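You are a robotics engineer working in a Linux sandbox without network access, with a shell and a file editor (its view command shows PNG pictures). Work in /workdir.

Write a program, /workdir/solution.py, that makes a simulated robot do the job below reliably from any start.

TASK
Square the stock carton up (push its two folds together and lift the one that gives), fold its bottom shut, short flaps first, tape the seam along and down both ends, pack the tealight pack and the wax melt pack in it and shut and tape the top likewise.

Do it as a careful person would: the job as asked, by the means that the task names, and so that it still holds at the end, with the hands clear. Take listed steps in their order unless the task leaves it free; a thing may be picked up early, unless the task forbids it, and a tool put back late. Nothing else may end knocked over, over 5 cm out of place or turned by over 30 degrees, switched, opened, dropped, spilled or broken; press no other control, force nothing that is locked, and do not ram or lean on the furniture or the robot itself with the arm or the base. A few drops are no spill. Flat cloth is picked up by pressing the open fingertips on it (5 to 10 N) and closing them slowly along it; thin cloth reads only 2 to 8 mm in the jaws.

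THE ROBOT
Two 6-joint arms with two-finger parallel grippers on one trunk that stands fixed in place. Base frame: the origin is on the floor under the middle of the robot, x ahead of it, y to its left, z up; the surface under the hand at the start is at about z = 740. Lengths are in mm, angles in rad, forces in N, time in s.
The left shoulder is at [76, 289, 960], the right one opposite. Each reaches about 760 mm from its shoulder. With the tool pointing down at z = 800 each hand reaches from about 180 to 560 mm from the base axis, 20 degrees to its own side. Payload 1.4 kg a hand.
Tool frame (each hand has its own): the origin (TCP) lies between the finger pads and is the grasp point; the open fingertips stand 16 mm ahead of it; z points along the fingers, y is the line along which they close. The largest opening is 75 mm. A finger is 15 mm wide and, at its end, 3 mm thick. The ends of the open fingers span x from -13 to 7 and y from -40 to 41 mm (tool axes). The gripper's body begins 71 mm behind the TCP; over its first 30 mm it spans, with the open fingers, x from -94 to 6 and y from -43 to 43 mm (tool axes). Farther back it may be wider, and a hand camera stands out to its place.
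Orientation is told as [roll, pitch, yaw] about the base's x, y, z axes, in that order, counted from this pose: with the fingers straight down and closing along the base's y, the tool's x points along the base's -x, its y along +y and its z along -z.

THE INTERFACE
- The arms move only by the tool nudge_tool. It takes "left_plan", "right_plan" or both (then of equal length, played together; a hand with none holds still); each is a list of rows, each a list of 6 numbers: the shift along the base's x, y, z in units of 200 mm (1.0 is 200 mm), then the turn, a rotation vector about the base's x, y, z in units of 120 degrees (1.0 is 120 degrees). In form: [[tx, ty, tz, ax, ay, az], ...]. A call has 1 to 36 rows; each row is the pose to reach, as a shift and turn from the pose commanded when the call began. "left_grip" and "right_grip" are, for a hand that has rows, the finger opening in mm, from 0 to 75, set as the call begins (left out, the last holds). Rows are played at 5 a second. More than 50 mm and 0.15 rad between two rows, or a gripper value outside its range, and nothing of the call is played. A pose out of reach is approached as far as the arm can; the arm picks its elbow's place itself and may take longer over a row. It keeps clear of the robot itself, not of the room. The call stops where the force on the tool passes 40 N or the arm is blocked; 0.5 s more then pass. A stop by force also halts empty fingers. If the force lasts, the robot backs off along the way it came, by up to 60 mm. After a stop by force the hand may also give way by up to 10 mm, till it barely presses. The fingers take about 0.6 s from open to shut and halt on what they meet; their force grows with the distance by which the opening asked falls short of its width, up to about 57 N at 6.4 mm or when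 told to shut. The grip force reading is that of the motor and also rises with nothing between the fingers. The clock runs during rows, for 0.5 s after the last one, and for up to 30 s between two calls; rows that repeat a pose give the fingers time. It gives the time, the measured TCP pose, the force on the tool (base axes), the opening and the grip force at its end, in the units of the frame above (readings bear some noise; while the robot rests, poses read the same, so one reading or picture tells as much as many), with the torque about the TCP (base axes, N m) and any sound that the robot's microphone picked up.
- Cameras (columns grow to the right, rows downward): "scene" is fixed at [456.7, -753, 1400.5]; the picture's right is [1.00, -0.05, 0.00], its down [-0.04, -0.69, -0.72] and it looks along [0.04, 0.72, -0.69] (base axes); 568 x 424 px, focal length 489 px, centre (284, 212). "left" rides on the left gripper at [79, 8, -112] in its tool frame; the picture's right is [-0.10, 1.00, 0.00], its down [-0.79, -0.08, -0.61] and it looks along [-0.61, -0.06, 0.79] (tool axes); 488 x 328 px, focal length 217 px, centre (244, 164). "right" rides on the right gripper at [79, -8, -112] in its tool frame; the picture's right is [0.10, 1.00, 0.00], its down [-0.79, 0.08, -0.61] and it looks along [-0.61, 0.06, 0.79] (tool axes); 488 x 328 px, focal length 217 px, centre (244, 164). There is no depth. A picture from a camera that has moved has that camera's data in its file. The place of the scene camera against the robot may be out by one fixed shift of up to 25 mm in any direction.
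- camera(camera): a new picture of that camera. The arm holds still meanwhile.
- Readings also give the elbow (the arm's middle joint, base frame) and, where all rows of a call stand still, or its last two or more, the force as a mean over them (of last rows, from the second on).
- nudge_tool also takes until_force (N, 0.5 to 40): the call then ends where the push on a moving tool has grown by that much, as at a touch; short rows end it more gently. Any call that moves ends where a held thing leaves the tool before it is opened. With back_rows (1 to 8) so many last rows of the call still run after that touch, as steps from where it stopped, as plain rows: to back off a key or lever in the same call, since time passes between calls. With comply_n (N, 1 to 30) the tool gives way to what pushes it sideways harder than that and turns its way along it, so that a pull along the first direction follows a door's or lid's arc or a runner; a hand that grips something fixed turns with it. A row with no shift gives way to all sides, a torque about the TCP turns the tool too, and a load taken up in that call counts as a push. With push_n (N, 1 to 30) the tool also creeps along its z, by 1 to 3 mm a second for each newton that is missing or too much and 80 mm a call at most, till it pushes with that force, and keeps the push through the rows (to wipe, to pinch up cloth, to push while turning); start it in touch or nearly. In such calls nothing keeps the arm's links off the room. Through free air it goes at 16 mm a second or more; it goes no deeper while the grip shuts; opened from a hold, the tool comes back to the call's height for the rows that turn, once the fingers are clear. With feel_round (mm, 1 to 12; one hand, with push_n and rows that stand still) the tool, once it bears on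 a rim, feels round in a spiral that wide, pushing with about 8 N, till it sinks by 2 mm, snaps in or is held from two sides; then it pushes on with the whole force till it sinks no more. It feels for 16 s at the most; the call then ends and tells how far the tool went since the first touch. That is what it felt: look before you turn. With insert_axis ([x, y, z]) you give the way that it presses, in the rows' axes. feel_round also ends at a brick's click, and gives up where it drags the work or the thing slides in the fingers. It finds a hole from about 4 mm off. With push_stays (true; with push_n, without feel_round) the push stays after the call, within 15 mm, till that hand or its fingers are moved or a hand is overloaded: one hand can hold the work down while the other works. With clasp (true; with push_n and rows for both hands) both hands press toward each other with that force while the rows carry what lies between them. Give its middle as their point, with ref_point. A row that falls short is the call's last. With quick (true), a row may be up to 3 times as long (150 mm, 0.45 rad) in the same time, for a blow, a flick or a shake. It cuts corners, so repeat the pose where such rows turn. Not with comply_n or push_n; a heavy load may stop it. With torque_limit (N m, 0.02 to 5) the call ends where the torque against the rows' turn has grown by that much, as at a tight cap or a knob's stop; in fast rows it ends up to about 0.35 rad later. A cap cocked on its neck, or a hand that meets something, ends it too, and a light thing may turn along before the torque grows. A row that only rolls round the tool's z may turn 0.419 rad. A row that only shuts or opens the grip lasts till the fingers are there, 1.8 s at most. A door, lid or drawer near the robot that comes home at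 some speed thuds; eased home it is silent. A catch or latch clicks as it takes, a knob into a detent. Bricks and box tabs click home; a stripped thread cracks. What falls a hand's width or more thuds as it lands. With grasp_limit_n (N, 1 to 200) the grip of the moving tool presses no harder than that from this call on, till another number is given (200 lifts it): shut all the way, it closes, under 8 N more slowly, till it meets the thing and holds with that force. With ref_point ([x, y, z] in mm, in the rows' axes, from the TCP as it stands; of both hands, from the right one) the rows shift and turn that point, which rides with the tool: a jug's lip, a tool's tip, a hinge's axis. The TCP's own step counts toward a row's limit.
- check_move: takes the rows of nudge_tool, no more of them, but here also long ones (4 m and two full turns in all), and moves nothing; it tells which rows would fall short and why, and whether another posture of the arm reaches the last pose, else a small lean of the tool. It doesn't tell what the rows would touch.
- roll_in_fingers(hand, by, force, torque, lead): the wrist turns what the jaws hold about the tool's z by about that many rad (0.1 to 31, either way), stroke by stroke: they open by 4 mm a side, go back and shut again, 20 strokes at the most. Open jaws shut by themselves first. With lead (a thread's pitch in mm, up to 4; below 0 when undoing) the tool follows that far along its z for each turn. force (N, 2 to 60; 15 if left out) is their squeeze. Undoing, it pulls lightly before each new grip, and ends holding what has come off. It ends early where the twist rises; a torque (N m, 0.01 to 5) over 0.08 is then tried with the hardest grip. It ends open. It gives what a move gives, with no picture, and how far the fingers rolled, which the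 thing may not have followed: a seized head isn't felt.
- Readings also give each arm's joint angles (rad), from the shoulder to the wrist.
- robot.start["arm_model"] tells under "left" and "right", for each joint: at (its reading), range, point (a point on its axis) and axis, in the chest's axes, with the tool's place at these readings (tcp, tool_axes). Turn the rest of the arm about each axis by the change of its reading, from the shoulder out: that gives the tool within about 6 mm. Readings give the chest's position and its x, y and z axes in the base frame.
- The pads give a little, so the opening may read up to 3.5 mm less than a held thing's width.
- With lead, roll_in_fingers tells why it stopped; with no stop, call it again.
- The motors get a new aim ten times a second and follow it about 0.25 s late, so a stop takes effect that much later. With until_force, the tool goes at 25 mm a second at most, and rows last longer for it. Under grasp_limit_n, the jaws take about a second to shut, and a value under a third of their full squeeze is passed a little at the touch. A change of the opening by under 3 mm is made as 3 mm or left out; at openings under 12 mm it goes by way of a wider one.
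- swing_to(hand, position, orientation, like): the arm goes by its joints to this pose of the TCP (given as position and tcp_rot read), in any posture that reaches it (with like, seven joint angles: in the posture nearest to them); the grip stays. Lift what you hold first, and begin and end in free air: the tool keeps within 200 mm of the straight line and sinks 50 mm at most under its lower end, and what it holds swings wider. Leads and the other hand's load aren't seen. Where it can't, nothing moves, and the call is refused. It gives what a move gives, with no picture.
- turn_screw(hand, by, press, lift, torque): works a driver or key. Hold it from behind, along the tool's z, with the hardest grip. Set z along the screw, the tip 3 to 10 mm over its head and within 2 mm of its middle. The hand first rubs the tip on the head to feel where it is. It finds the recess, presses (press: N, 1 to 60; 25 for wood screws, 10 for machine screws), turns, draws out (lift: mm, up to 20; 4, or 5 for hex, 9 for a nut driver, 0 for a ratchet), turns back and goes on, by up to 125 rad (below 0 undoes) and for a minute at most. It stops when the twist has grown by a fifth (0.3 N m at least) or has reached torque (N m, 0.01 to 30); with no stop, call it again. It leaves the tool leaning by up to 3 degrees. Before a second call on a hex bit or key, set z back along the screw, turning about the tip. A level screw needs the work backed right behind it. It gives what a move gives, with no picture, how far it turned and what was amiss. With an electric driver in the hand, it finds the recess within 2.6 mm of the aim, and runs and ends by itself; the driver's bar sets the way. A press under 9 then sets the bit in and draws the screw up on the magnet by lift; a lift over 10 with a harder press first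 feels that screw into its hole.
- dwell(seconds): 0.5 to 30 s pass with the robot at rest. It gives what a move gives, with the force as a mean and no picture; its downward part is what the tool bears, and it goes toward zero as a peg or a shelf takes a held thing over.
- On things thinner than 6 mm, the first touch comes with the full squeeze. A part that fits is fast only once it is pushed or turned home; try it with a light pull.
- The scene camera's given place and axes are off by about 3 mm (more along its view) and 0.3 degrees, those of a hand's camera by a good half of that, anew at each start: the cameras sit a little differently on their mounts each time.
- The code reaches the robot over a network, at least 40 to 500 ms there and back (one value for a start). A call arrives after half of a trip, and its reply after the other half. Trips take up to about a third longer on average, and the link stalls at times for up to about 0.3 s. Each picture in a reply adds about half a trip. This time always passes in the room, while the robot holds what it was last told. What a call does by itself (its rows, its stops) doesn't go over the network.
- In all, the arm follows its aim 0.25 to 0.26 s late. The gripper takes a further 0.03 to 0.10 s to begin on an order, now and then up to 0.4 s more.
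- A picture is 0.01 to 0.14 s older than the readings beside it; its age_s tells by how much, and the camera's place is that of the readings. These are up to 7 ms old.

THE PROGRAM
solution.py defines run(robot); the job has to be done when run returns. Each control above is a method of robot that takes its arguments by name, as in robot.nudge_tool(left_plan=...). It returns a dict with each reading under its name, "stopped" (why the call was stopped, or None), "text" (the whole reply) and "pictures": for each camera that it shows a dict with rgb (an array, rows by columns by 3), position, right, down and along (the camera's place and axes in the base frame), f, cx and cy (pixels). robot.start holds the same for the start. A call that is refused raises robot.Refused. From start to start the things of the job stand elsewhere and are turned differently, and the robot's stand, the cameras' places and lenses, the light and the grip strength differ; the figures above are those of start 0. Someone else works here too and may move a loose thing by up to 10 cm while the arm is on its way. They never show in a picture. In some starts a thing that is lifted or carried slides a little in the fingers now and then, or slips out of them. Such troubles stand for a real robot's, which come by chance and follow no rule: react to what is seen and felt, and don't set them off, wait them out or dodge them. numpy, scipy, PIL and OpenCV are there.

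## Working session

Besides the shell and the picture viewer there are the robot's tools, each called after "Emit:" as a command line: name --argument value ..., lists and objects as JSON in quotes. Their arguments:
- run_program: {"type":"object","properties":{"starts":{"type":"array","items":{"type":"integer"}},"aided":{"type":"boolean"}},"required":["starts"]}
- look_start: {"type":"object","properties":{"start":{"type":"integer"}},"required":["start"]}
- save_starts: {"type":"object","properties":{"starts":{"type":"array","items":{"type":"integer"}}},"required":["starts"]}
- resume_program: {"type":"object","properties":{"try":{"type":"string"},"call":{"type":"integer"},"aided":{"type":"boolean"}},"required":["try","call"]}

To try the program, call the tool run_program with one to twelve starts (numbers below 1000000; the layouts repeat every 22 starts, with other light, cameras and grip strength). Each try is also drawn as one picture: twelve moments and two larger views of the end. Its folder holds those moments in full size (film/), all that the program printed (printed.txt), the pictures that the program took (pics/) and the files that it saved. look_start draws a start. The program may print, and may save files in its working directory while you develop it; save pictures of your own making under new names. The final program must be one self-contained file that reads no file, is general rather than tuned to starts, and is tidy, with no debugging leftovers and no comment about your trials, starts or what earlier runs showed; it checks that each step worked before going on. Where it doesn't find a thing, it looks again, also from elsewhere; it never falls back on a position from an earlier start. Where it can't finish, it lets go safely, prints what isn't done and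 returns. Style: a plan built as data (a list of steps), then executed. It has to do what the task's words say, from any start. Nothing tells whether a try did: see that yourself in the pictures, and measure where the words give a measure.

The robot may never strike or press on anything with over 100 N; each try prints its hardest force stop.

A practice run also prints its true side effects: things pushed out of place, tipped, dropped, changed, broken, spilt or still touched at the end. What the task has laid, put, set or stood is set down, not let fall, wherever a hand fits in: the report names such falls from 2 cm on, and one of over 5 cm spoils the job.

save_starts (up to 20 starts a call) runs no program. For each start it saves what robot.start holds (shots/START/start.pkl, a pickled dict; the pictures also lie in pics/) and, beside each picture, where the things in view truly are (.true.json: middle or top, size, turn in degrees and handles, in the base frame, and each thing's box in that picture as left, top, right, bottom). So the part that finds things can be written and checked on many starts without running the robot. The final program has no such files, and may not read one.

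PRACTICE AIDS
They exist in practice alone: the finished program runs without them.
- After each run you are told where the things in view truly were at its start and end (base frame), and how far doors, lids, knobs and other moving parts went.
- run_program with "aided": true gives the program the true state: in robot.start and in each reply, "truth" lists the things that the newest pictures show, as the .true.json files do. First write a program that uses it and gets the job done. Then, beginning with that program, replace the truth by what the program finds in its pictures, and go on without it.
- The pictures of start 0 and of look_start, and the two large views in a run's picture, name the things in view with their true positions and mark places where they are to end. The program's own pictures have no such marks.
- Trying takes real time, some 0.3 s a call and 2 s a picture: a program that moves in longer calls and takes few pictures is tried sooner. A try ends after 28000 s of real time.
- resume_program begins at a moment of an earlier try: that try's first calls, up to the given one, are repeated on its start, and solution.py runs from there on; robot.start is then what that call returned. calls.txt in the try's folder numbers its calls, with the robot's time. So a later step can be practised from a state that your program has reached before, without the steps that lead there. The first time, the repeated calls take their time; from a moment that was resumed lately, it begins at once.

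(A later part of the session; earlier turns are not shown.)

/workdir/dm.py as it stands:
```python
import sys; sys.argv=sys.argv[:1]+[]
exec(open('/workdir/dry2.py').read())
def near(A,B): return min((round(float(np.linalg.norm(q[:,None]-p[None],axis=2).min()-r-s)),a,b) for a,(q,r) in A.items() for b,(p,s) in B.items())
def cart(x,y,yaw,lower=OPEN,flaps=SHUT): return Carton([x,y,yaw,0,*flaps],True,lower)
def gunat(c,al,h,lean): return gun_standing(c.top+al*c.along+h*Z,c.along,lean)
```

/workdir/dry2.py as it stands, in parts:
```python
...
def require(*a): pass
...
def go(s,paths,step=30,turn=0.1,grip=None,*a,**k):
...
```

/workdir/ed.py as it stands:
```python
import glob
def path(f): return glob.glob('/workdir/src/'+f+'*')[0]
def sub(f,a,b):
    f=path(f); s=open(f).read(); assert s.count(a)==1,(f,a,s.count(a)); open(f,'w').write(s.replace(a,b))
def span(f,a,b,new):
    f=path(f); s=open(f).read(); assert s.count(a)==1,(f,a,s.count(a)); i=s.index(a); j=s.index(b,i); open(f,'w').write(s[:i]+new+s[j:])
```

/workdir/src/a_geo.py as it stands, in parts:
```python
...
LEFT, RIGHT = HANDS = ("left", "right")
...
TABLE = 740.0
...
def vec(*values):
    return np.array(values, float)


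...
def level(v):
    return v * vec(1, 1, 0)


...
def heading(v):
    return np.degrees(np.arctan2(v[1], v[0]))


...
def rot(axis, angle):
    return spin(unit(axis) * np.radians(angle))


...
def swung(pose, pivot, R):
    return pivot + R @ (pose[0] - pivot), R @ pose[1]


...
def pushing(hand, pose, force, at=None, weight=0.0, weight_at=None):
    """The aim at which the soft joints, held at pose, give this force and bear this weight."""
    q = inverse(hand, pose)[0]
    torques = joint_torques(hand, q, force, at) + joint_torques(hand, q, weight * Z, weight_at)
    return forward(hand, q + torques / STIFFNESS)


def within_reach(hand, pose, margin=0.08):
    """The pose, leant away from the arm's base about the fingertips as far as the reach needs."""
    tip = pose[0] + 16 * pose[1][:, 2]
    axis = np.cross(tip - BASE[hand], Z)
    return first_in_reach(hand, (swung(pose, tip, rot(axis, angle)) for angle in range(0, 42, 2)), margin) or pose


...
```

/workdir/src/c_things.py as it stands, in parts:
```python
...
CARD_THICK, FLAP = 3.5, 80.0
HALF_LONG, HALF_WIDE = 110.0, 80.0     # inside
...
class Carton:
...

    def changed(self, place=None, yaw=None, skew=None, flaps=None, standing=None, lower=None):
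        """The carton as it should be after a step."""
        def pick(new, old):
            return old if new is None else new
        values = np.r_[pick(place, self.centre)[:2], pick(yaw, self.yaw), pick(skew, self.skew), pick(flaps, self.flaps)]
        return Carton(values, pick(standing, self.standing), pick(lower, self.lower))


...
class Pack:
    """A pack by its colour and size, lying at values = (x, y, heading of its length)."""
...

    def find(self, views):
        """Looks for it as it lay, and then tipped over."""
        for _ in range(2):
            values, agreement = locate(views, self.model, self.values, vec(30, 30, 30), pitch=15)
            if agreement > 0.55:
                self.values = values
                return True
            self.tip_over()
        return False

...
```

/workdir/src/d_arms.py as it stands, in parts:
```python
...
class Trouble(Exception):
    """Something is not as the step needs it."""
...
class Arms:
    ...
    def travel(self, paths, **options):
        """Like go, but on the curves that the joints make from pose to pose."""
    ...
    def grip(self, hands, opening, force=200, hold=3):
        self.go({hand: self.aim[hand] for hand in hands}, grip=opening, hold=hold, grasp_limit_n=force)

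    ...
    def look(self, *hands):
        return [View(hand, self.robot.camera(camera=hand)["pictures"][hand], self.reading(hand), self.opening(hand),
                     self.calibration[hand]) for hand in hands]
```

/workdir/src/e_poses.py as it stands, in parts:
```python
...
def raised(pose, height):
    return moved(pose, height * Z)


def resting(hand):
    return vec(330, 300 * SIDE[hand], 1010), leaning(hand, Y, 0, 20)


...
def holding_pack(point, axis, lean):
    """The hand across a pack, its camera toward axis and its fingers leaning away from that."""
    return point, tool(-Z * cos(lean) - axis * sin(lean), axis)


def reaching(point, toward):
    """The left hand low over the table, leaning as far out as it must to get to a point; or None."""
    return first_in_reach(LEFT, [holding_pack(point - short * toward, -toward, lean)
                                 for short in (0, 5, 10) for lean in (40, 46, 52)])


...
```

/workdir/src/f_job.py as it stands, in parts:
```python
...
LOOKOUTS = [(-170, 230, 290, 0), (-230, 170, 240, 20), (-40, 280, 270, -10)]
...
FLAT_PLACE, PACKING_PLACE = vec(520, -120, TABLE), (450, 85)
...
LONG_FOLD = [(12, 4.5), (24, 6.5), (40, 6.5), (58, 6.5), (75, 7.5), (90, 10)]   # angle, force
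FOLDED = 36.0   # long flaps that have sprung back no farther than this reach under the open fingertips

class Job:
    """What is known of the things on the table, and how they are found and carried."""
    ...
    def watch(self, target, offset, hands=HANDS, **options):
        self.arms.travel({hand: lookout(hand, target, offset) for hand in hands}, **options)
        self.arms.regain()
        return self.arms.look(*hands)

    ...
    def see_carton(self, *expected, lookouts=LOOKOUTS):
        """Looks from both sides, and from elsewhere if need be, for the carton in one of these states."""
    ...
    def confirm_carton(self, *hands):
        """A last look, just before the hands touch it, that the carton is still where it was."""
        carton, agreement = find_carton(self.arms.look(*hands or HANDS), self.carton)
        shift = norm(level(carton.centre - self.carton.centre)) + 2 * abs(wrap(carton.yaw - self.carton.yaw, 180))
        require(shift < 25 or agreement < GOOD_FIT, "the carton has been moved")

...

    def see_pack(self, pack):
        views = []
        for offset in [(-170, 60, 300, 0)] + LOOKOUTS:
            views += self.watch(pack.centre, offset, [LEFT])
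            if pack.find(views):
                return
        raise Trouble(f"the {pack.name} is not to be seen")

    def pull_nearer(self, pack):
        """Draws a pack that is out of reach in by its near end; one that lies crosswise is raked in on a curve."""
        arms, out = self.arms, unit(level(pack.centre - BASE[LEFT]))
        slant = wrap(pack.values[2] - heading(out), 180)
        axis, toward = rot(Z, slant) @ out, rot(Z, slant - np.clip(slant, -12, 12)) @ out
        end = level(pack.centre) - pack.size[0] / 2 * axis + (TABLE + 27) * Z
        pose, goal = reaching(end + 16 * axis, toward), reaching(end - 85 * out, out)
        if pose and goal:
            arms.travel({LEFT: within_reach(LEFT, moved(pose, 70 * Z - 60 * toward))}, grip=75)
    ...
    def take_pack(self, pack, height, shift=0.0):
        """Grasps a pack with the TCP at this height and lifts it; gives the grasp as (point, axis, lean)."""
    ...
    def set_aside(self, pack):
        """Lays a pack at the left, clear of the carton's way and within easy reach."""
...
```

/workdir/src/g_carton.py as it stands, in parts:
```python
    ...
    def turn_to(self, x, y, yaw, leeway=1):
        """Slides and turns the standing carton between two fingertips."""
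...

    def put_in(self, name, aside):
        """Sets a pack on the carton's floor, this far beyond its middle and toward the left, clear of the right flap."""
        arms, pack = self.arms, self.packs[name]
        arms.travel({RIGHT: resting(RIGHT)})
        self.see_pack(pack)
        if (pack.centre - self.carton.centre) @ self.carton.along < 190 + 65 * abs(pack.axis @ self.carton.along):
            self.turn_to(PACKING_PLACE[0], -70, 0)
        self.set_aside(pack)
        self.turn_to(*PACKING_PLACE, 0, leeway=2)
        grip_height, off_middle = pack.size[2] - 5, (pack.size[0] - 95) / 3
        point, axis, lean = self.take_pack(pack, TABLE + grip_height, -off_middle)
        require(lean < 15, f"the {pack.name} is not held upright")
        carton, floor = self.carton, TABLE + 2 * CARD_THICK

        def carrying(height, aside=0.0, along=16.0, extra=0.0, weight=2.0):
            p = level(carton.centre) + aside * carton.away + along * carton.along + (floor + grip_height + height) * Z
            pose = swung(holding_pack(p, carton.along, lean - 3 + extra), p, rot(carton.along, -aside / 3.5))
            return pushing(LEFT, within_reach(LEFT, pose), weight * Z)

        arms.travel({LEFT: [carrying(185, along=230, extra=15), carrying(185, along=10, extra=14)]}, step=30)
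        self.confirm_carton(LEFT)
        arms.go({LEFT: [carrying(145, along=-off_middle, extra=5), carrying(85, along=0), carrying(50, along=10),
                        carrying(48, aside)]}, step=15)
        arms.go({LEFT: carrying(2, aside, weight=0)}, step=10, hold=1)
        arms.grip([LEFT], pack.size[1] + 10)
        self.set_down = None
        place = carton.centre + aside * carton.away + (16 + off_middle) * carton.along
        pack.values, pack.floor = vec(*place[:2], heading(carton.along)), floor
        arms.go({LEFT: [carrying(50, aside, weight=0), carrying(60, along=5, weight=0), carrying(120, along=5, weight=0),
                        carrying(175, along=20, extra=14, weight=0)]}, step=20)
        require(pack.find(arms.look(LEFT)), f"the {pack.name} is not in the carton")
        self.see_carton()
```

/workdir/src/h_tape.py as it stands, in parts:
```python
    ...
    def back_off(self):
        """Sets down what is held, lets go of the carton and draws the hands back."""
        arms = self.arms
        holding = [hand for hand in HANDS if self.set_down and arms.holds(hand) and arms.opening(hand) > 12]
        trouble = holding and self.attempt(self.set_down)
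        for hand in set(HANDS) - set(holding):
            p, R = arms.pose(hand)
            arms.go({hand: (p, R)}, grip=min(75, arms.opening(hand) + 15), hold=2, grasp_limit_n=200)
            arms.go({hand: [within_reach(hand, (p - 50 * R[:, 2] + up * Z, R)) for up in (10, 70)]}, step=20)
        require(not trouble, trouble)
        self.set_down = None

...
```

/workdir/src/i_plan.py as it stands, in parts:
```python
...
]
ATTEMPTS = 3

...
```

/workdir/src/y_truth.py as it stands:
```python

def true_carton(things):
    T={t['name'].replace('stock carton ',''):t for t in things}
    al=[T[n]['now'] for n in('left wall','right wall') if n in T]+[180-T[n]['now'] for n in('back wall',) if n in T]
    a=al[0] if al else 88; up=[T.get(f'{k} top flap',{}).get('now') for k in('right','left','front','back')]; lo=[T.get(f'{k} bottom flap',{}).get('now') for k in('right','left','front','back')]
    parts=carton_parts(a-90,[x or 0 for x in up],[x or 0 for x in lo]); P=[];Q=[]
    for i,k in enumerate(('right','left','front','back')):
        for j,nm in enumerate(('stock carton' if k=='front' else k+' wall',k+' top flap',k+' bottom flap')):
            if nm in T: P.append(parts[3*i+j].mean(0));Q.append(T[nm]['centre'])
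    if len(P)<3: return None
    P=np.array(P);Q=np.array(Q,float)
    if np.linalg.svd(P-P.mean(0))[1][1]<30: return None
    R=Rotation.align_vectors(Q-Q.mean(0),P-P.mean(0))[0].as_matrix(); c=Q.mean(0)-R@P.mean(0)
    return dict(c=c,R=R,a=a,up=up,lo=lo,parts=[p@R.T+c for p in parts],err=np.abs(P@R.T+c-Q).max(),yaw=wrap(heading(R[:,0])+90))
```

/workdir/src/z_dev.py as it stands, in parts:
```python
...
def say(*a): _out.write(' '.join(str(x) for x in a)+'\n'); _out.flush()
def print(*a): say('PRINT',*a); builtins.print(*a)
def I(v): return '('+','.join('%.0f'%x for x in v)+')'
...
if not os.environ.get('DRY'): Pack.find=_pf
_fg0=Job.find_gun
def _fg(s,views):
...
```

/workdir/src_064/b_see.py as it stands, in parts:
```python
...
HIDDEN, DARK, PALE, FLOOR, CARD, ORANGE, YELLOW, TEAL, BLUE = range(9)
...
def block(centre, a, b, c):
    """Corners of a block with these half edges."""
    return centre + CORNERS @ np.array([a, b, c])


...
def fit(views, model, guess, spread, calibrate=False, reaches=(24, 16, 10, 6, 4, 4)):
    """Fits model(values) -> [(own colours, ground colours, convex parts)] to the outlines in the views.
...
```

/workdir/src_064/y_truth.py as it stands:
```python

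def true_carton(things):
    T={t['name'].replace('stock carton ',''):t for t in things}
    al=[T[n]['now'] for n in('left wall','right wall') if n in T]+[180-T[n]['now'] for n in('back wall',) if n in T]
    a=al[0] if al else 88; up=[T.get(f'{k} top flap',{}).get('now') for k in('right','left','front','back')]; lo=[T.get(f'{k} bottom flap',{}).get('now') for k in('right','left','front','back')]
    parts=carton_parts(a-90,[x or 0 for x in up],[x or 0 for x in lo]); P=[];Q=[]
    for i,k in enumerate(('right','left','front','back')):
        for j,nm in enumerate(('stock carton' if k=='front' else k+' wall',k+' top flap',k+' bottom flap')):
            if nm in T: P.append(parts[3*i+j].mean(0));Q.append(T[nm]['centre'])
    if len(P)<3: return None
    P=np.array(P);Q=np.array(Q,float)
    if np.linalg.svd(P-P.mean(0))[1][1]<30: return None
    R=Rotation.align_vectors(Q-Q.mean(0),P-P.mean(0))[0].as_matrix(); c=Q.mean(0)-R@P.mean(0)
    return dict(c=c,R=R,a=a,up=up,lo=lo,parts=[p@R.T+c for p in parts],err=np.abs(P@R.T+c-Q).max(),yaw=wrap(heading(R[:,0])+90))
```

View /workdir/v/a.png

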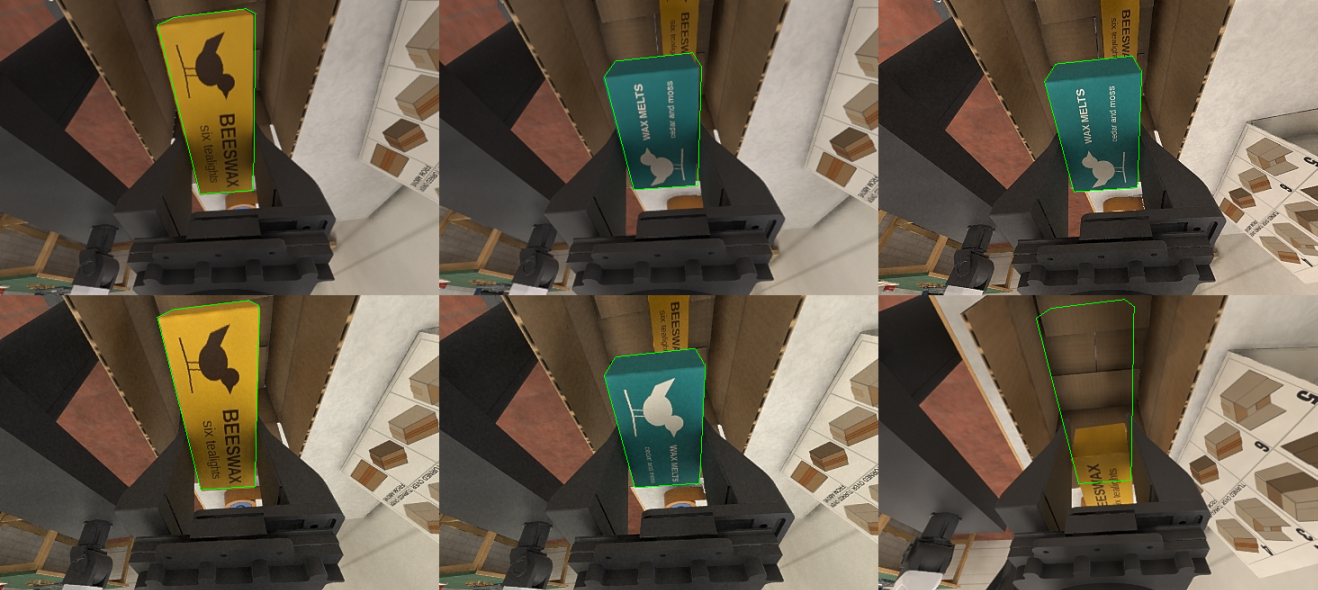

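```bash
cd /workdir && cat > /tmp/e1.py <<'E'
from ed import *
sub('c','''    def find(self, views):
        """Looks for it as it lay, and then tipped over."""''','''    def sits_at(self, view, seat):
        """Whether the held pack's middle is still so far along the tool's x and z, and the pack level in the fingers."""
        def model(values):
            p, R = view.pose
            body = block(p + R @ vec(values[0], 0, values[1]), *(R @ rot(Y, values[2]) * self.size / 2).T)
            return [((self.colour,), (PALE, FLOOR, CARD), [body])]

        values, agreement = fit([view], model, vec(*seat, 0), vec(12, 4, 6))
        return agreement > 0.5 and all(abs(values - vec(*seat, 0)) < (15, 10, 10))

    def find(self, views):
        """Looks for it as it lay, and then tipped over."""''')
sub('c','''    def changed(self, place=None''','''    def beside(self, point):
        """How far a point lies outside the walls, seen from above."""
        offset = point - self.centre
        return max(abs(offset @ self.along) - HALF_LONG, abs(offset @ self.away) - HALF_WIDE)

    def changed(self, place=None''')
span('f','''    def see_pack(self, pack):''','''    def pull_nearer''','''    def see_pack(self, pack):
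        """Looks for a pack where it was, then from elsewhere and into the carton."""
        views = []
        for offset in [(-170, 60, 300, 0)] + LOOKOUTS:
            views += self.watch(pack.centre, offset, [LEFT])
            if pack.find(views):
                return
        if self.carton.standing:
            self.arms.travel({LEFT: over_carton(self.carton)})
            if pack.find(self.arms.look(LEFT)):
                return
        raise Trouble(f"the {pack.name} is not to be seen")

''')
sub('e','''def reaching(point, toward):''','''def over_carton(carton):
    """The left hand above the open carton, with its camera looking in."""
    return within_reach(LEFT, holding_pack(carton.centre + 20 * carton.along + 190 * Z, carton.along, 10))


def reaching(point, toward):''')
s=open(path('g')).read(); i=s.index('    def put_in(')
s=s[:i]+'''    def put_in(self, name, aside):
        """Sets a pack on the carton's floor, this far beyond its middle and toward the left, clear of the right flap."""
        arms, pack = self.arms, self.packs[name]
        arms.travel({RIGHT: resting(RIGHT)})
        self.see_pack(pack)
        if self.carton.beside(pack.centre) < 0:
            return
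        if (pack.centre - self.carton.centre) @ self.carton.along < 190 + 65 * abs(pack.axis @ self.carton.along):
            self.turn_to(PACKING_PLACE[0], -70, 0)
        self.set_aside(pack)
        self.turn_to(*PACKING_PLACE, 0, leeway=2)
        grip_height, off_middle = pack.size[2] - 5, (pack.size[0] - 95) / 3
        point, axis, lean = self.take_pack(pack, TABLE + grip_height, -off_middle)
        require(lean < 15, f"the {pack.name} is not held upright")
        carton, floor, lower_pack = self.carton, TABLE + 2 * CARD_THICK, self.set_down
        lifted = within_reach(LEFT, raised(holding_pack(point, axis, lean), 210))

        def carrying(height, aside=0.0, along=16.0, extra=0.0, weight=2.0):
            p = level(carton.centre) + aside * carton.away + along * carton.along + (floor + grip_height + height) * Z
            pose = swung(holding_pack(p, carton.along, lean - 3 + extra), p, rot(carton.along, -aside / 3.5))
            return pushing(LEFT, within_reach(LEFT, pose), weight * Z)

        def check_hold():
            seat = off_middle, pack.size[2] / 2 - 5
            require(lean or pack.sits_at(*arms.look(LEFT), seat), f"the {pack.name} has slid in the fingers")

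        def carry_back():
            arms.go({LEFT: carrying(205, along=10, extra=8)}, step=20)
            arms.travel({LEFT: lifted}, step=30)
            self.set_down = lower_pack
            lower_pack()

        arms.go({LEFT: lifted})
        check_hold()
        self.set_down = carry_back
        arms.travel({LEFT: [carrying(205, along=170, extra=6), carrying(205, along=10, extra=8)]}, step=30)
        check_hold()
        self.confirm_carton(LEFT)
        arms.go({LEFT: [carrying(145, along=-off_middle, extra=5), carrying(85, along=0), carrying(50, along=10),
                        carrying(48, aside)]}, step=15)
        arms.go({LEFT: carrying(2, aside, weight=0)}, step=10, hold=1)
        arms.grip([LEFT], pack.size[1] + 10)
        self.set_down = None
        place = carton.centre + aside * carton.away + (16 + off_middle) * carton.along
        pack.values, pack.floor = vec(*place[:2], heading(carton.along)), floor
        arms.go({LEFT: [carrying(50, aside, weight=0), carrying(60, along=5, weight=0), carrying(120, along=5, weight=0),
                        carrying(175, along=20, extra=14, weight=0)]}, step=20)
        require(pack.find(arms.look(LEFT)), f"the {pack.name} is not in the carton")
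        self.see_carton()
'''
open(path('g'),'w').write(s)
sub('g','''            seat = off_middle, pack.size[2] / 2 - 5
            require(lean or pack.sits_at(*arms.look(LEFT), seat), f"the {pack.name} has slid in the fingers")''',
'''            seat = vec(off_middle, pack.size[2] / 2 - 5, lean)
            require(pack.sits_at(*arms.look(LEFT), seat), f"the {pack.name} has slid in the fingers")''')
sub('c','''"""Whether the held pack's middle is still so far along the tool's x and z, and the pack level in the fingers."""''','''"""Whether the held pack still has its seat: its middle along the tool's x and z, and its tilt."""''')
sub('c','''fit([view], model, vec(*seat, 0), vec(12, 4, 6))
        return agreement > 0.5 and all(abs(values - vec(*seat, 0)) < (15, 10, 10))''','''fit([view], model, seat, vec(12, 4, 6))
        return agreement > 0.5 and all(abs(values - seat) < (15, 10, 10))''')
sub('h','''            arms.go({hand: [within_reach(hand, (p - 50 * R[:, 2] + up * Z, R)) for up in (10, 70)]}, step=20)''',
'''            if p[2] < CLEAR_HEIGHT:
                arms.go({hand: [within_reach(hand, (p - 50 * R[:, 2] + up * Z, R)) for up in (10, 70)]}, step=20)''')
sub('f','''FOLDED = 36.0 ''','''CLEAR_HEIGHT = TABLE + 215
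FOLDED = 36.0 ''')
sub('i','ATTEMPTS = 3','ATTEMPTS = 4')
E
PYTHONPATH=. python3 /tmp/e1.py; cat > /tmp/t3.py <<'E'
exec(open('/workdir/dm.py').read())
p,R=holding_pack(vec(0,0,0),X,10); print(R.T@X, rot(Y,10)@X, rot(Y,-10)@X)
E
python3 /tmp/t3.py; cat dry2.py
```

```text
[ 0.98480775  0.         -0.17364818] [ 0.98480775  0.         -0.17364818] [0.98480775 0.         0.17364818]
"""dry2.py LAYOUT... : kinematic dry run: reach, arm-arm, hand-table, hand-carton on travel"""
import sys,os,pickle,json
os.environ['DRY']='1'; os.makedirs('/tmp/dry',exist_ok=True); os.chdir('/tmp/dry')
SRC=''.join(open('/workdir/src/'+f).read() for f in sorted(os.listdir('/workdir/src')) if f[0]<'z' and f.endswith('.py'))
exec(SRC.replace('origin += (at','_ = (at').replace('origin[2] +=','_ =').replace('trim[:] +=','_ =').replace('if at[2] < -4','if 1'))
def seg(a,b,n): return np.linspace(vec(*a),vec(*b),n)
def parts(h,pose,w):
    p,R=pose; P={}
    poly=[(5,16),(-7,16),(-30,-18),(-55,-45),(-92,-65),(-92,-78),(7,-78),(5,16)]
    e=np.vstack([seg(a,b,5) for a,b in zip(poly,poly[1:])]); th=np.interp(e[:,1],[-70,16],[20,3])
    q=np.vstack([np.c_[e[:,0],s*(w/2+k*th),e[:,1]] for k in(0,1) for s in(1,-1)]); P['fing']=(q[q[:,2]<0]@R.T+p,0); P['tip']=(q[q[:,2]>=0]@R.T+p,0)
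    P['body']=(np.array([(x,y,z) for x in np.linspace(-94,6,4) for y in np.linspace(-43,43,4) for z in(-71,-101)])@R.T+p,0)
    cy=8*SIDE[h]; P['rod']=(seg((-20,0,-115),(85,cy,-118),8)@R.T+p,6); P['cam']=(vec(85,cy,-118)[None]@R.T+p,17)
    P['wrist']=(seg((-44,0,-110),(-44,0,-166),3)@R.T+p,32)
    J=chain(h,inverse(h,pose)[0])[1]; P['motor']=(seg(J[3],J[4],3),38); P['fore']=(seg(J[2],J[3],10),28)
    return P
def to_block(q,B):
    c=B.mean(0); A=np.array([B[4]-B[0],B[2]-B[0],B[1]-B[0]])/2; s=np.linalg.norm(A,axis=1); d=np.abs((q-c)@(A/s[:,None]).T)-s
    return (np.linalg.norm(np.maximum(d,0),axis=1)+np.minimum(d.max(1),0)).min()
def apart(A,B):
    f=lambda P:(np.vstack([q for q,r in P.values()]),np.concatenate([[r]*len(q) for q,r in P.values()]))
    (a,ra),(b,rb)=f(A),f(B); return (np.linalg.norm(a[:,None]-b[None],axis=2)-ra[:,None]-rb[None]).min()
class Fake:
    class Refused(Exception): pass
    def __init__(s,i): s.start=pickle.load(open(f'/workdir/shots/{i}/start.pkl','rb')); s.s=dict(s.start,text=''); s.n=0; s.rows=0
    def nudge_tool(s,**a):
        s.s=dict(s.s); s.n+=1
        for h in HANDS:
            if h+'_plan' in a:
                r=vec(*a[h+'_plan'][-1]); R=spin(r[3:]*np.radians(120))@Rotation.from_euler('xyz',s.s[h+'_tcp_rot']).as_matrix()
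                s.s[h+'_position']=list(vec(*s.s[h+'_position'])+r[:3]*200); s.s[h+'_tcp_rot']=list(Rotation.from_matrix(R).as_euler('xyz')); n=len(a[h+'_plan'])
                if h+'_grip' in a: s.s[h+'_grip_width']=a[h+'_grip']
        s.rows+=n; return s.s
    def swing_to(s,**k): return s.s
    def dwell(s,**k): return s.s
def require(*a): pass
Arms.look=lambda s,*h:[]
Pack.find=lambda s,v:True
Job.find_gun=lambda s,v:True
Job.see_slip=lambda s,l:None
find_carton0=find_carton
def find_carton(v,e): return e,1
def tape_cover(*a): return [1]
FRICTION=LOAD_FRICTION=SAG=np.zeros(6)
go0=Arms.go; seen={}
def go(s,paths,step=30,turn=0.1,grip=None,*a,**k):
    f=sys._getframe(1); trav=False
    while f.f_code.co_name in('go','travel','grip','settle','watch','roll','shut','along_top','along_end','see_carton','see_pack'): trav|=f.f_code.co_name=='travel'; f=f.f_back
    w=f'{f.f_code.co_name}:'+SRC.split('\n')[f.f_lineno-1].strip()[:60]
    P={h:p if isinstance(p,list) else [p] for h,p in paths.items()}
    keys=[{h:p[min(i,len(p)-1)] for h,p in P.items()} for i in range(max(map(len,P.values())))]
    bad={}
    def note(k,v,lim):
        if v<lim: bad[k]=min(bad.get(k,1e9),v)
    for row in filled([{h:s.aim[h] for h in P}]+keys,30,0.15):
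        H={}
        for h in HANDS:
            pose=row.get(h,s.aim[h]); q,m=inverse(h,pose); H[h]=parts(h,pose,s.opening(h))
            if h not in row: continue
            j=np.argmin(np.r_[q-LIMITS[:,0],LIMITS[:,1]-q]); note(f'{h[0]} reach'+('span' if min((q-LIMITS[:,0]).min(),(LIMITS[:,1]-q).min())>m else f'q{j%6}{"-+"[j//6]}'),100*m,3)
            for n,(q,r) in H[h].items():
                if n not in('tip','fing'): note(f'{h[0]} {n}-table',q[:,2].min()-r-740,8)
                note(f'{h[0]} {n}-platform',np.maximum(q[:,0]-170,q[:,2]-880).min()-r,15)
                if trav and J.carton is not None and f.f_code.co_name not in('survey',):
                    c=EXP[0] or J.carton; note(f'{h[0]} {n}-carton',min(to_block(q,B) for B in c.parts)-r,12)
                if trav:
                    for p in J.packs.values():
                        if p.values[0] is not None and not J.set_down: note(f'{h[0]} {n}-{p.name[:3]}',to_block(q,p.model(p.values)[0][2][0])-r,8)
        note("arms",apart(*H.values()),int(os.environ.get("GAP",62)))
    if bad:
        o=f"{STEP[0]:2d} {w} {({k:round(float(v)) for k,v in bad.items()})}"; key=(STEP[0],w,tuple(bad))
        if key not in seen: print(LAY,o)
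        seen[key]=1
    return go0(s,paths,step,turn,grip,*a,**k)
Arms.go=go; EXP=[None]; STEP=[0]
sc0=Job.see_carton
def sc(s,*e,**k):
    EXP[0]=e[0] if e else None; r=sc0(s,*e,**k); EXP[0]=None; return r
Job.see_carton=sc
EDGE={4:380,12:380,8:230,15:230,17:230,18:230}
last=int(os.environ.get('LAST',99))
for LAY in map(int,sys.argv[1:]):
    T={t['name']:t for c in('scene','left','right') for t in json.load(open(f'/workdir/shots/{LAY}/pics/000_{c}.true.json'))['things']}
    F=Fake(LAY); J=Job(F); C=true_carton(list(T.values())); STEP[0]=0
    J.arms.travel({h:within_reach(h,raised(J.arms.aim[h],30)) for h in HANDS})
    for spots in SURVEY: J.arms.travel({h:lookout(h,vec(*sp,TABLE),o) for h,(sp,o) in spots.items()})
    J.carton=Carton([*C['c'][:2],C['yaw'],FLAT,*OPEN],False,OPEN); J.edge=EDGE.get(LAY,280); g=T.get('blue tape gun',dict(centre=(502,-541),yaw=10)); J.gun=vec(*g['centre'][:2],g['yaw'])
    for p in J.packs.values(): p.values=vec(*T[p.name]['centre'][:2],T[p.name]['yaw'])
    for STEP[0],(n,s,*a) in list(enumerate(PLAN))[1:last+1]: s(J,*a)
    if last==99: J.clear_hands(); print(LAY,'calls',F.n,'rows',F.rows)
```

```bash
cd /workdir && sed -i 's/^Pack.find=lambda s,v:True/Pack.find=lambda s,v:True; Pack.sits_at=lambda s,*a:True/' dry2.py && GAP=60 python3 dry2.py 3 4 2>&1 | cut -c1-200; cat mk.sh; cat > /tmp/e2.py <<'E'
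from ed import *
sub('z','''_fg0=Job.find_gun''','''_sa0=Pack.sits_at
def _sa(s,v,seat):
    ok=_sa0(s,v,seat); t=_truth.get(s.name); say(f" seat #{len(_log)-1} {ok}",t and I(v.pose[1].T@(t['centre']-v.pose[0]))); return ok
Pack.sits_at=_sa
_fg0=Job.find_gun''')
E
PYTHONPATH=. python3 /tmp/e2.py; ./mk.sh 'TRUST_TAPE=False'
```

```text
3  5 stand_up:arms.travel(each(pinch, 0, 30, 156, 15, centre=here)) {'l tip-carton': 8, 'r tip-carton': 6, 'l fing-carton': 7, 'r fing-carton': 2}
3 10 stand_up:arms.travel(each(pinch, 0, 30, 156, 15, centre=here)) {'l tip-carton': 8, 'r tip-carton': 5, 'l fing-carton': 8, 'r fing-carton': 1}
3 14 sc:return pose[0] + shift, pose[1] {'r tip-carton': 10}
3 calls 312 rows 2748
4  1 pull_nearer:arms.go({LEFT: path[1:] + [moved(path[-1], 60 * Z - 15 * pat {'l reachspan': 3}
4 calls 320 rows 2871
#!/bin/bash
# mk.sh final | mk.sh ['python overrides']
cd /workdir
if [ "$1" = final ]; then cat src/[a-i]_*.py > solution.py; else (cat src/[a-i]_*.py src/y_truth.py src/z_dev.py; echo "$1") > solution.py; fi
python3 -m py_compile solution.py
```

Emit:
run_program --starts '[5,6,8,3,4,7]' --aided true

```text
start 5: the program ran to its end; ended at 986 s after 474 calls; force stops 0; side effects: none; picture: runs/067_start5/film.png
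truly, at the start (base frame, mm): tealight pack middle [493.0, 261.0, 760.0], turned 87.0 degrees; stock carton inside top [481.0, -156.0, 823.0], turned -87.0 degrees; wax melt pack middle [638.0, 84.0, 758.0], turned -38.0 degrees; stock carton left bottom flap middle [437.0, -128.0, 748.0], turned to 0.0 degrees (shut 90.0, open 0.0); stock carton front bottom flap middle [435.0, -158.0, 742.0], turned to 0.0 degrees (shut 90.0, open 0.0); stock carton back bottom flap middle [442.0, -318.0, 751.0], turned to 0.0 degrees (shut 90.0, open 0.0); stock carton left wall middle [525.0, -124.0, 748.0], turned to 2.0 degrees (shut 90.0, open 0.0); stock carton back wall middle [534.0, -313.0, 751.0], turned to 178.0 degrees (shut 90.0, open 0.0); stock carton left top flap middle [612.0, -119.0, 748.0], turned to 0.0 degrees (shut 90.0, open 0.0); stock carton front top flap middle [617.0, -149.0, 742.0], turned to 0.0 degrees (shut 90.0, open 0.0); stock carton back top flap middle [625.0, -309.0, 751.0], turned to 0.0 degrees (shut 90.0, open 0.0)
truly, at the end (base frame, mm): stock carton middle [564.0, -27.0, 792.0], turned -88.0 degrees; stock carton right top flap middle [484.0, -105.0, 835.0], turned to 96.4 degrees (shut 90.0, open 0.0); stock carton right wall middle [487.0, -145.0, 792.0], turned to 87.6 degrees (shut 90.0, open 0.0); stock carton back top flap middle [442.0, -38.0, 843.0], turned to 90.2 degrees (shut 90.0, open 0.0); stock carton left wall middle [479.0, 78.0, 792.0], turned to 87.6 degrees (shut 90.0, open 0.0); stock carton back wall middle [401.0, -39.0, 792.0], turned to 92.4 degrees (shut 90.0, open 0.0); stock carton left top flap middle [482.0, 38.0, 839.0], turned to 90.0 degrees (shut 90.0, open 0.0); stock carton front top flap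 middle [524.0, -29.0, 843.0], turned to 90.3 degrees (shut 90.0, open 0.0); blue tape gun middle [546.0, -540.0, 769.0], turned 10.0 degrees
truly, parts that move: stock carton left bottom flap turns from 90 (shut) to 0 (open) degrees: 0 at the start, -2.5 to 153 on the way, 89.7 at the end; stock carton front bottom flap turns from 90 (shut) to 0 (open) degrees: 0 at the start, -3.5 to 90.4 on the way, 90 at the end; stock carton back bottom flap turns from 90 (shut) to 0 (open) degrees: 0 at the start, 0 to 90.5 on the way, 90 at the end; stock carton left wall turns from 90 (shut) to 0 (open) degrees: 2 at the start, 2 to 135 on the way, 87.6 at the end; stock carton back wall turns from 90 (shut) to 0 (open) degrees: 178 at the start, 45 to 178 on the way, 92.4 at the end; stock carton left top flap turns from 90 (shut) to 0 (open) degrees: 0 at the start, -18.1 to 116.3 on the way, 90 at the end; stock carton front top flap turns from 90 (shut) to 0 (open) degrees: 0 at the start, -2.2 to 90.3 on the way, 90.3 at the end; stock carton back top flap turns from 90 (shut) to 0 (open) degrees: 0 at the start, -1.1 to 90.3 on the way, 90.2 at the end
Could not set the packs aside: the tealight pack is not in the fingers
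Could not square the carton up: the carton is not square
Could not pack the wax melt pack: stopped in row 4 (left hand): the held thing left the tool; the commanded pose is now the measured one

start 6: the program ran to its end; ended at 965 s after 437 calls; force stops 0; side effects: none; picture: runs/067_start6/film.png
truly, at the start (base frame, mm): stock carton middle [516.0, -173.0, 742.0], turned -99.0 degrees; tealight pack middle [497.0, 168.0, 760.0], turned -83.0 degrees; stock carton inside top [472.0, -166.0, 823.0], turned -99.0 degrees; wax melt pack middle [463.0, 28.0, 758.0], turned -127.0 degrees; stock carton back bottom flap middle [400.0, -316.0, 751.0], turned to 0.0 degrees (shut 90.0, open 0.0); stock carton back wall middle [490.0, -331.0, 751.0], turned to 178.0 degrees (shut 90.0, open 0.0); blue tape gun middle [552.0, -591.0, 769.0], turned 10.0 degrees; stock carton back top flap middle [581.0, -346.0, 751.0], turned to 0.0 degrees (shut 90.0, open 0.0); stock carton front bottom flap middle [426.0, -158.0, 742.0], turned to 0.0 degrees (shut 90.0, open 0.0)
truly, at the end (base frame, mm): stock carton middle [553.0, -30.0, 792.0], turned -89.0 degrees; stock carton right top flap middle [471.0, -107.0, 834.0], turned to 96.9 degrees (shut 90.0, open 0.0); stock carton right wall middle [474.0, -147.0, 792.0], turned to 87.6 degrees (shut 90.0, open 0.0); stock carton back top flap middle [430.0, -40.0, 843.0], turned to 90.2 degrees (shut 90.0, open 0.0); stock carton left wall middle [468.0, 77.0, 792.0], turned to 87.6 degrees (shut 90.0, open 0.0); stock carton left top flap middle [471.0, 36.0, 839.0], turned to 90.0 degrees (shut 90.0, open 0.0); stock carton back wall middle [389.0, -40.0, 792.0], turned to 92.4 degrees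 (shut 90.0, open 0.0); stock carton front top flap middle [512.0, -31.0, 843.0], turned to 90.3 degrees (shut 90.0, open 0.0); blue tape gun middle [551.0, -596.0, 769.0], turned 9.0 degrees
truly, parts that move: stock carton back bottom flap turns from 90 (shut) to 0 (open) degrees: 0 at the start, 0 to 90.5 on the way, 90 at the end; stock carton back wall turns from 90 (shut) to 0 (open) degrees: 178 at the start, 45 to 178 on the way, 92.4 at the end; stock carton back top flap turns from 90 (shut) to 0 (open) degrees: 0 at the start, -1.5 to 90.4 on the way, 90.2 at the end; stock carton front bottom flap turns from 90 (shut) to 0 (open) degrees: 0 at the start, -1.4 to 90.4 on the way, 90 at the end; stock carton left bottom flap turns from 90 (shut) to 0 (open) degrees: 0 at the start, -1.4 to 158.9 on the way, 89.7 at the end; stock carton left wall turns from 90 (shut) to 0 (open) degrees: 2 at the start, 2 to 135 on the way, 87.6 at the end; stock carton front top flap turns from 90 (shut) to 0 (open) degrees: 0 at the start, -2.7 to 90.3 on the way, 90.3 at the end; stock carton left top flap turns from 90 (shut) to 0 (open) degrees: 0 at the start, -18.6 to 116.7 on the way, 90 at the end

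start 8: the program ran to its end; ended at 878 s after 461 calls; force stops 0; side effects: none; picture: runs/067_start8/film.png
truly, at the start (base frame, mm): stock carton middle [404.0, -184.0, 742.0], turned -83.0 degrees; tealight pack middle [505.0, 80.0, 760.0], turned -163.0 degrees; stock carton inside top [360.0, -189.0, 823.0], turned -83.0 degrees; wax melt pack middle [364.0, 87.0, 758.0], turned 104.0 degrees; stock carton front bottom flap middle [314.0, -195.0, 742.0], turned to 0.0 degrees (shut 90.0, open 0.0); stock carton left bottom flap middle [314.0, -165.0, 748.0], turned to 0.0 degrees (shut 90.0, open 0.0); stock carton back bottom flap middle [334.0, -354.0, 751.0], turned to 0.0 degrees (shut 90.0, open 0.0); stock carton left wall middle [400.0, -154.0, 748.0], turned to 2.0 degrees (shut 90.0, open 0.0); stock carton back wall middle [425.0, -342.0, 751.0], turned to 178.0 degrees (shut 90.0, open 0.0); stock carton left top flap middle [487.0, -143.0, 748.0], turned to 0.0 degrees (shut 90.0, open 0.0); stock carton front top flap middle [495.0, -172.0, 742.0], turned to 0.0 degrees (shut 90.0, open 0.0); stock carton back top flap middle [515.0, -331.0, 751.0], turned to 0.0 degrees (shut 90.0, open 0.0); blue tape gun middle [452.0, -541.0, 769.0], turned 10.0 degrees
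truly, at the end (base frame, mm): stock carton middle [560.0, -25.0, 792.0], turned -88.0 degrees; stock carton right top flap middle [480.0, -103.0, 835.0], turned to 96.5 degrees (shut 90.0, open 0.0); stock carton right wall middle [483.0, -144.0, 792.0], turned to 87.6 degrees (shut 90.0, open 0.0); stock carton back top flap middle [438.0, -37.0, 843.0], turned to 90.2 degrees (shut 90.0, open 0.0); stock carton left wall middle [474.0, 80.0, 792.0], turned to 87.6 degrees (shut 90.0, open 0.0); stock carton left top flap middle [477.0, 39.0, 839.0], turned to 90.0 degrees (shut 90.0, open 0.0); stock carton back wall middle [397.0, -38.0, 792.0], turned to 92.4 degrees (shut 90.0, open 0.0); blue tape gun middle [441.0, -541.0, 769.0], turned 8.0 degrees; stock carton front top flap middle [520.0, -27.0, 843.0], turned to 90.3 degrees (shut 90.0, open 0.0)
truly, parts that move: stock carton front bottom flap turns from 90 (shut) to 0 (open) degrees: 0 at the start, -1.5 to 90.4 on the way, 90 at the end; stock carton left bottom flap turns from 90 (shut) to 0 (open) degrees: 0 at the start, -0.7 to 159.8 on the way, 89.7 at the end; stock carton back bottom flap turns from 90 (shut) to 0 (open) degrees: 0 at the start, 0 to 90.5 on the way, 90 at the end; stock carton left wall turns from 90 (shut) to 0 (open) degrees: 2 at the start, 2 to 135 on the way, 87.6 at the end; stock carton back wall turns from 90 (shut) to 0 (open) degrees: 178 at the start, 45 to 178 on the way, 92.4 at the end; stock carton left top flap turns from 90 (shut) to 0 (open) degrees: 0 at the start, -17.9 to 115.1 on the way, 90 at the end; stock carton front top flap turns from 90 (shut) to 0 (open) degrees: 0 at the start, -2.8 to 90.3 on the way, 90.3 at the end; stock carton back top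 flap turns from 90 (shut) to 0 (open) degrees: 0 at the start, -1.4 to 90.4 on the way, 90.2 at the end
Could not pack the tealight pack: the tealight pack has slid in the fingers
Could not pack the tealight pack: the carton has been moved

start 3: the program ran to its end; ended at 912 s after 457 calls; force stops 0; side effects: none; picture: runs/067_start3/film.png
truly, at the start (base frame, mm): stock carton middle [406.0, -32.0, 742.0], turned -77.0 degrees; tealight pack middle [532.0, 343.0, 760.0], turned 118.0 degrees; stock carton inside top [362.0, -42.0, 823.0], turned -77.0 degrees; wax melt pack middle [650.0, 89.0, 758.0], turned -68.0 degrees; stock carton front bottom flap middle [317.0, -52.0, 742.0], turned to 0.0 degrees (shut 90.0, open 0.0); stock carton left bottom flap middle [314.0, -22.0, 748.0], turned to 0.0 degrees (shut 90.0, open 0.0); stock carton back bottom flap middle [353.0, -208.0, 751.0], turned to 0.0 degrees (shut 90.0, open 0.0); stock carton left wall middle [399.0, -2.0, 748.0], turned to 2.0 degrees (shut 90.0, open 0.0); stock carton back wall middle [442.0, -187.0, 751.0], turned to 178.0 degrees (shut 90.0, open 0.0); stock carton front top flap middle [495.0, -11.0, 742.0], turned to 0.0 degrees (shut 90.0, open 0.0); stock carton left top flap middle [484.0, 17.0, 748.0], turned to 0.0 degrees (shut 90.0, open 0.0); stock carton back top flap middle [531.0, -167.0, 751.0], turned to 0.0 degrees (shut 90.0, open 0.0); blue tape gun middle [502.0, -441.0, 769.0], turned 10.0 degrees
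truly, at the end (base frame, mm): stock carton middle [565.0, -34.0, 792.0], turned -91.0 degrees; stock carton right top flap middle [481.0, -108.0, 834.0], turned to 97.4 degrees (shut 90.0, open 0.0); stock carton right wall middle [482.0, -148.0, 792.0], turned to 87.6 degrees (shut 90.0, open 0.0); stock carton back top flap middle [442.0, -39.0, 843.0], turned to 90.3 degrees (shut 90.0, open 0.0); blue tape gun middle [504.0, -444.0, 769.0], turned 9.0 degrees; stock carton left wall middle [484.0, 76.0, 792.0], turned to 87.6 degrees (shut 90.0, open 0.0); stock carton left top flap middle [485.0, 35.0, 839.0], turned to 90.0 degrees (shut 90.0, open 0.0); stock carton back wall middle [401.0, -39.0, 792.0], turned to 92.4 degrees (shut 90.0, open 0.0); stock carton front top flap middle [524.0, -33.0, 843.0], turned to 90.3 degrees (shut 90.0, open 0.0)
truly, parts that move: stock carton front bottom flap turns from 90 (shut) to 0 (open) degrees: 0 at the start, -1.4 to 90.4 on the way, 90 at the end; stock carton left bottom flap turns from 90 (shut) to 0 (open) degrees: 0 at the start, -0.7 to 158 on the way, 89.7 at the end; stock carton back bottom flap turns from 90 (shut) to 0 (open) degrees: 0 at the start, 0 to 90.5 on the way, 90 at the end; stock carton left wall turns from 90 (shut) to 0 (open) degrees: 2 at the start, 2 to 135 on the way, 87.6 at the end; stock carton back wall turns from 90 (shut) to 0 (open) degrees: 178 at the start, 45 to 178 on the way, 92.4 at the end; stock carton front top flap turns from 90 (shut) to 0 (open) degrees: 0 at the start, -3 to 90.3 on the way, 90.3 at the end; stock carton left top flap turns from 90 (shut) to 0 (open) degrees: 0 at the start, -18.2 to 122.6 on the way, 90 at the end; stock carton back top flap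 turns from 90 (shut) to 0 (open) degrees: 0 at the start, -1 to 90.5 on the way, 90.3 at the end
Could not fold the top's short flaps: the flaps don't stay folded in

start 4: the program ran to its end; ended at 849 s after 452 calls; force stops 0; side effects: none; picture: runs/067_start4/film.png
truly, at the start (base frame, mm): stock carton middle [501.0, -134.0, 742.0], turned -87.0 degrees; tealight pack middle [589.0, 176.0, 760.0], turned -163.0 degrees; stock carton inside top [457.0, -137.0, 823.0], turned -87.0 degrees; wax melt pack middle [741.0, 151.0, 758.0], turned 85.0 degrees; stock carton back bottom flap middle [419.0, -299.0, 751.0], turned to 0.0 degrees (shut 90.0, open 0.0); stock carton back wall middle [510.0, -294.0, 751.0], turned to 178.0 degrees (shut 90.0, open 0.0)
truly, at the end (base frame, mm): stock carton middle [555.0, -30.0, 792.0], turned -89.0 degrees; stock carton right top flap middle [474.0, -107.0, 834.0], turned to 97.6 degrees (shut 90.0, open 0.0); stock carton right wall middle [476.0, -147.0, 792.0], turned to 87.6 degrees (shut 90.0, open 0.0); stock carton back top flap middle [433.0, -39.0, 843.0], turned to 90.2 degrees (shut 90.0, open 0.0); stock carton back wall middle [392.0, -40.0, 792.0], turned to 92.4 degrees (shut 90.0, open 0.0); stock carton left wall middle [471.0, 77.0, 792.0], turned to 87.6 degrees (shut 90.0, open 0.0); stock carton left top flap middle [473.0, 36.0, 839.0], turned to 90.0 degrees (shut 90.0, open 0.0); stock carton front top flap middle [515.0, -31.0, 843.0], turned to 90.3 degrees (shut 90.0, open 0.0); blue tape gun middle [601.0, -494.0, 769.0], turned 9.0 degrees
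truly, parts that move: stock carton back bottom flap turns from 90 (shut) to 0 (open) degrees: 0 at the start, -0.2 to 90.5 on the way, 90 at the end; stock carton back wall turns from 90 (shut) to 0 (open) degrees: 178 at the start, 45 to 178 on the way, 92.4 at the end; stock carton back top flap turns from 90 (shut) to 0 (open) degrees: 0 at the start, -1.7 to 90.4 on the way, 90.2 at the end; stock carton front bottom flap turns from 90 (shut) to 0 (open) degrees: 0 at the start, -1.4 to 90.4 on the way, 90 at the end; stock carton left bottom flap turns from 90 (shut) to 0 (open) degrees: 0 at the start, -1.3 to 155.5 on the way, 89.7 at the end; stock carton left wall turns from 90 (shut) to 0 (open) degrees: 2 at the start, 2 to 135 on the way, 87.6 at the end; stock carton left top flap turns from 90 (shut) to 0 (open) degrees: 0 at the start, -18.5 to 115.7 on the way, 90 at the end; stock carton right bottom flap turns from 90 (shut) to 0 (open) degrees: -0 at the start, -1.5 to 162.1 on the way, 89.7 at the end

start 7: the program ran to its end; ended at 857 s after 452 calls; force stops 0; side effects: none; picture: runs/067_start7/film.png
truly, at the start (base frame, mm): stock carton middle [520.0, -113.0, 742.0], turned -101.0 degrees; tealight pack middle [391.0, 160.0, 760.0], turned 0.0 degrees; stock carton inside top [477.0, -104.0, 823.0], turned -101.0 degrees; wax melt pack middle [543.0, 82.0, 758.0], turned -11.0 degrees; blue tape gun middle [502.0, -541.0, 769.0], turned 10.0 degrees; stock carton right bottom flap middle [399.0, -283.0, 745.0], turned to -0.0 degrees (shut 90.0, open 0.0); stock carton back bottom flap middle [400.0, -252.0, 751.0], turned to 0.0 degrees (shut 90.0, open 0.0); stock carton back wall middle [490.0,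 -270.0, 751.0], turned to 178.0 degrees (shut 90.0, open 0.0); stock carton back top flap middle [580.0, -287.0, 751.0], turned to 0.0 degrees (shut 90.0, open 0.0)
truly, at the end (base frame, mm): stock carton middle [545.0, -23.0, 792.0], turned -83.0 degrees; stock carton right top flap middle [472.0, -107.0, 835.0], turned to 96.2 degrees (shut 90.0, open 0.0); stock carton right wall middle [479.0, -147.0, 792.0], turned to 87.6 degrees (shut 90.0, open 0.0); stock carton back top flap middle [424.0, -45.0, 843.0], turned to 90.2 degrees (shut 90.0, open 0.0); stock carton back wall middle [384.0, -50.0, 792.0], turned to 92.4 degrees (shut 90.0, open 0.0); stock carton left wall middle [450.0, 75.0, 792.0], turned to 87.6 degrees (shut 90.0, open 0.0); stock carton left top flap middle [457.0, 34.0, 839.0], turned to 90.0 degrees (shut 90.0, open 0.0); stock carton front top flap middle [505.0, -28.0, 843.0], turned to 90.3 degrees (shut 90.0, open 0.0); blue tape gun middle [504.0, -546.0, 769.0], turned 9.0 degrees
truly, parts that move: stock carton right bottom flap turns from 90 (shut) to 0 (open) degrees: -0 at the start, -1.8 to 162.3 on the way, 89.7 at the end; stock carton back bottom flap turns from 90 (shut) to 0 (open) degrees: 0 at the start, -0.4 to 90.6 on the way, 90 at the end; stock carton back wall turns from 90 (shut) to 0 (open) degrees: 178 at the start, 45 to 178 on the way, 92.4 at the end; stock carton back top flap turns from 90 (shut) to 0 (open) degrees: 0 at the start, -2.1 to 90.3 on the way, 90.2 at the end; stock carton left bottom flap turns from 90 (shut) to 0 (open) degrees: 0 at the start, -6.3 to 160.8 on the way, 89.7 at the end; stock carton front bottom flap turns from 90 (shut) to 0 (open) degrees: 0 at the start, -1.5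 to 90.4 on the way, 90 at the end; stock carton left wall turns from 90 (shut) to 0 (open) degrees: 2 at the start, 2 to 135 on the way, 87.6 at the end; stock carton right wall turns from 90 (shut) to 0 (open) degrees: 2 at the start, 2 to 135 on the way, 87.6 at the end
```

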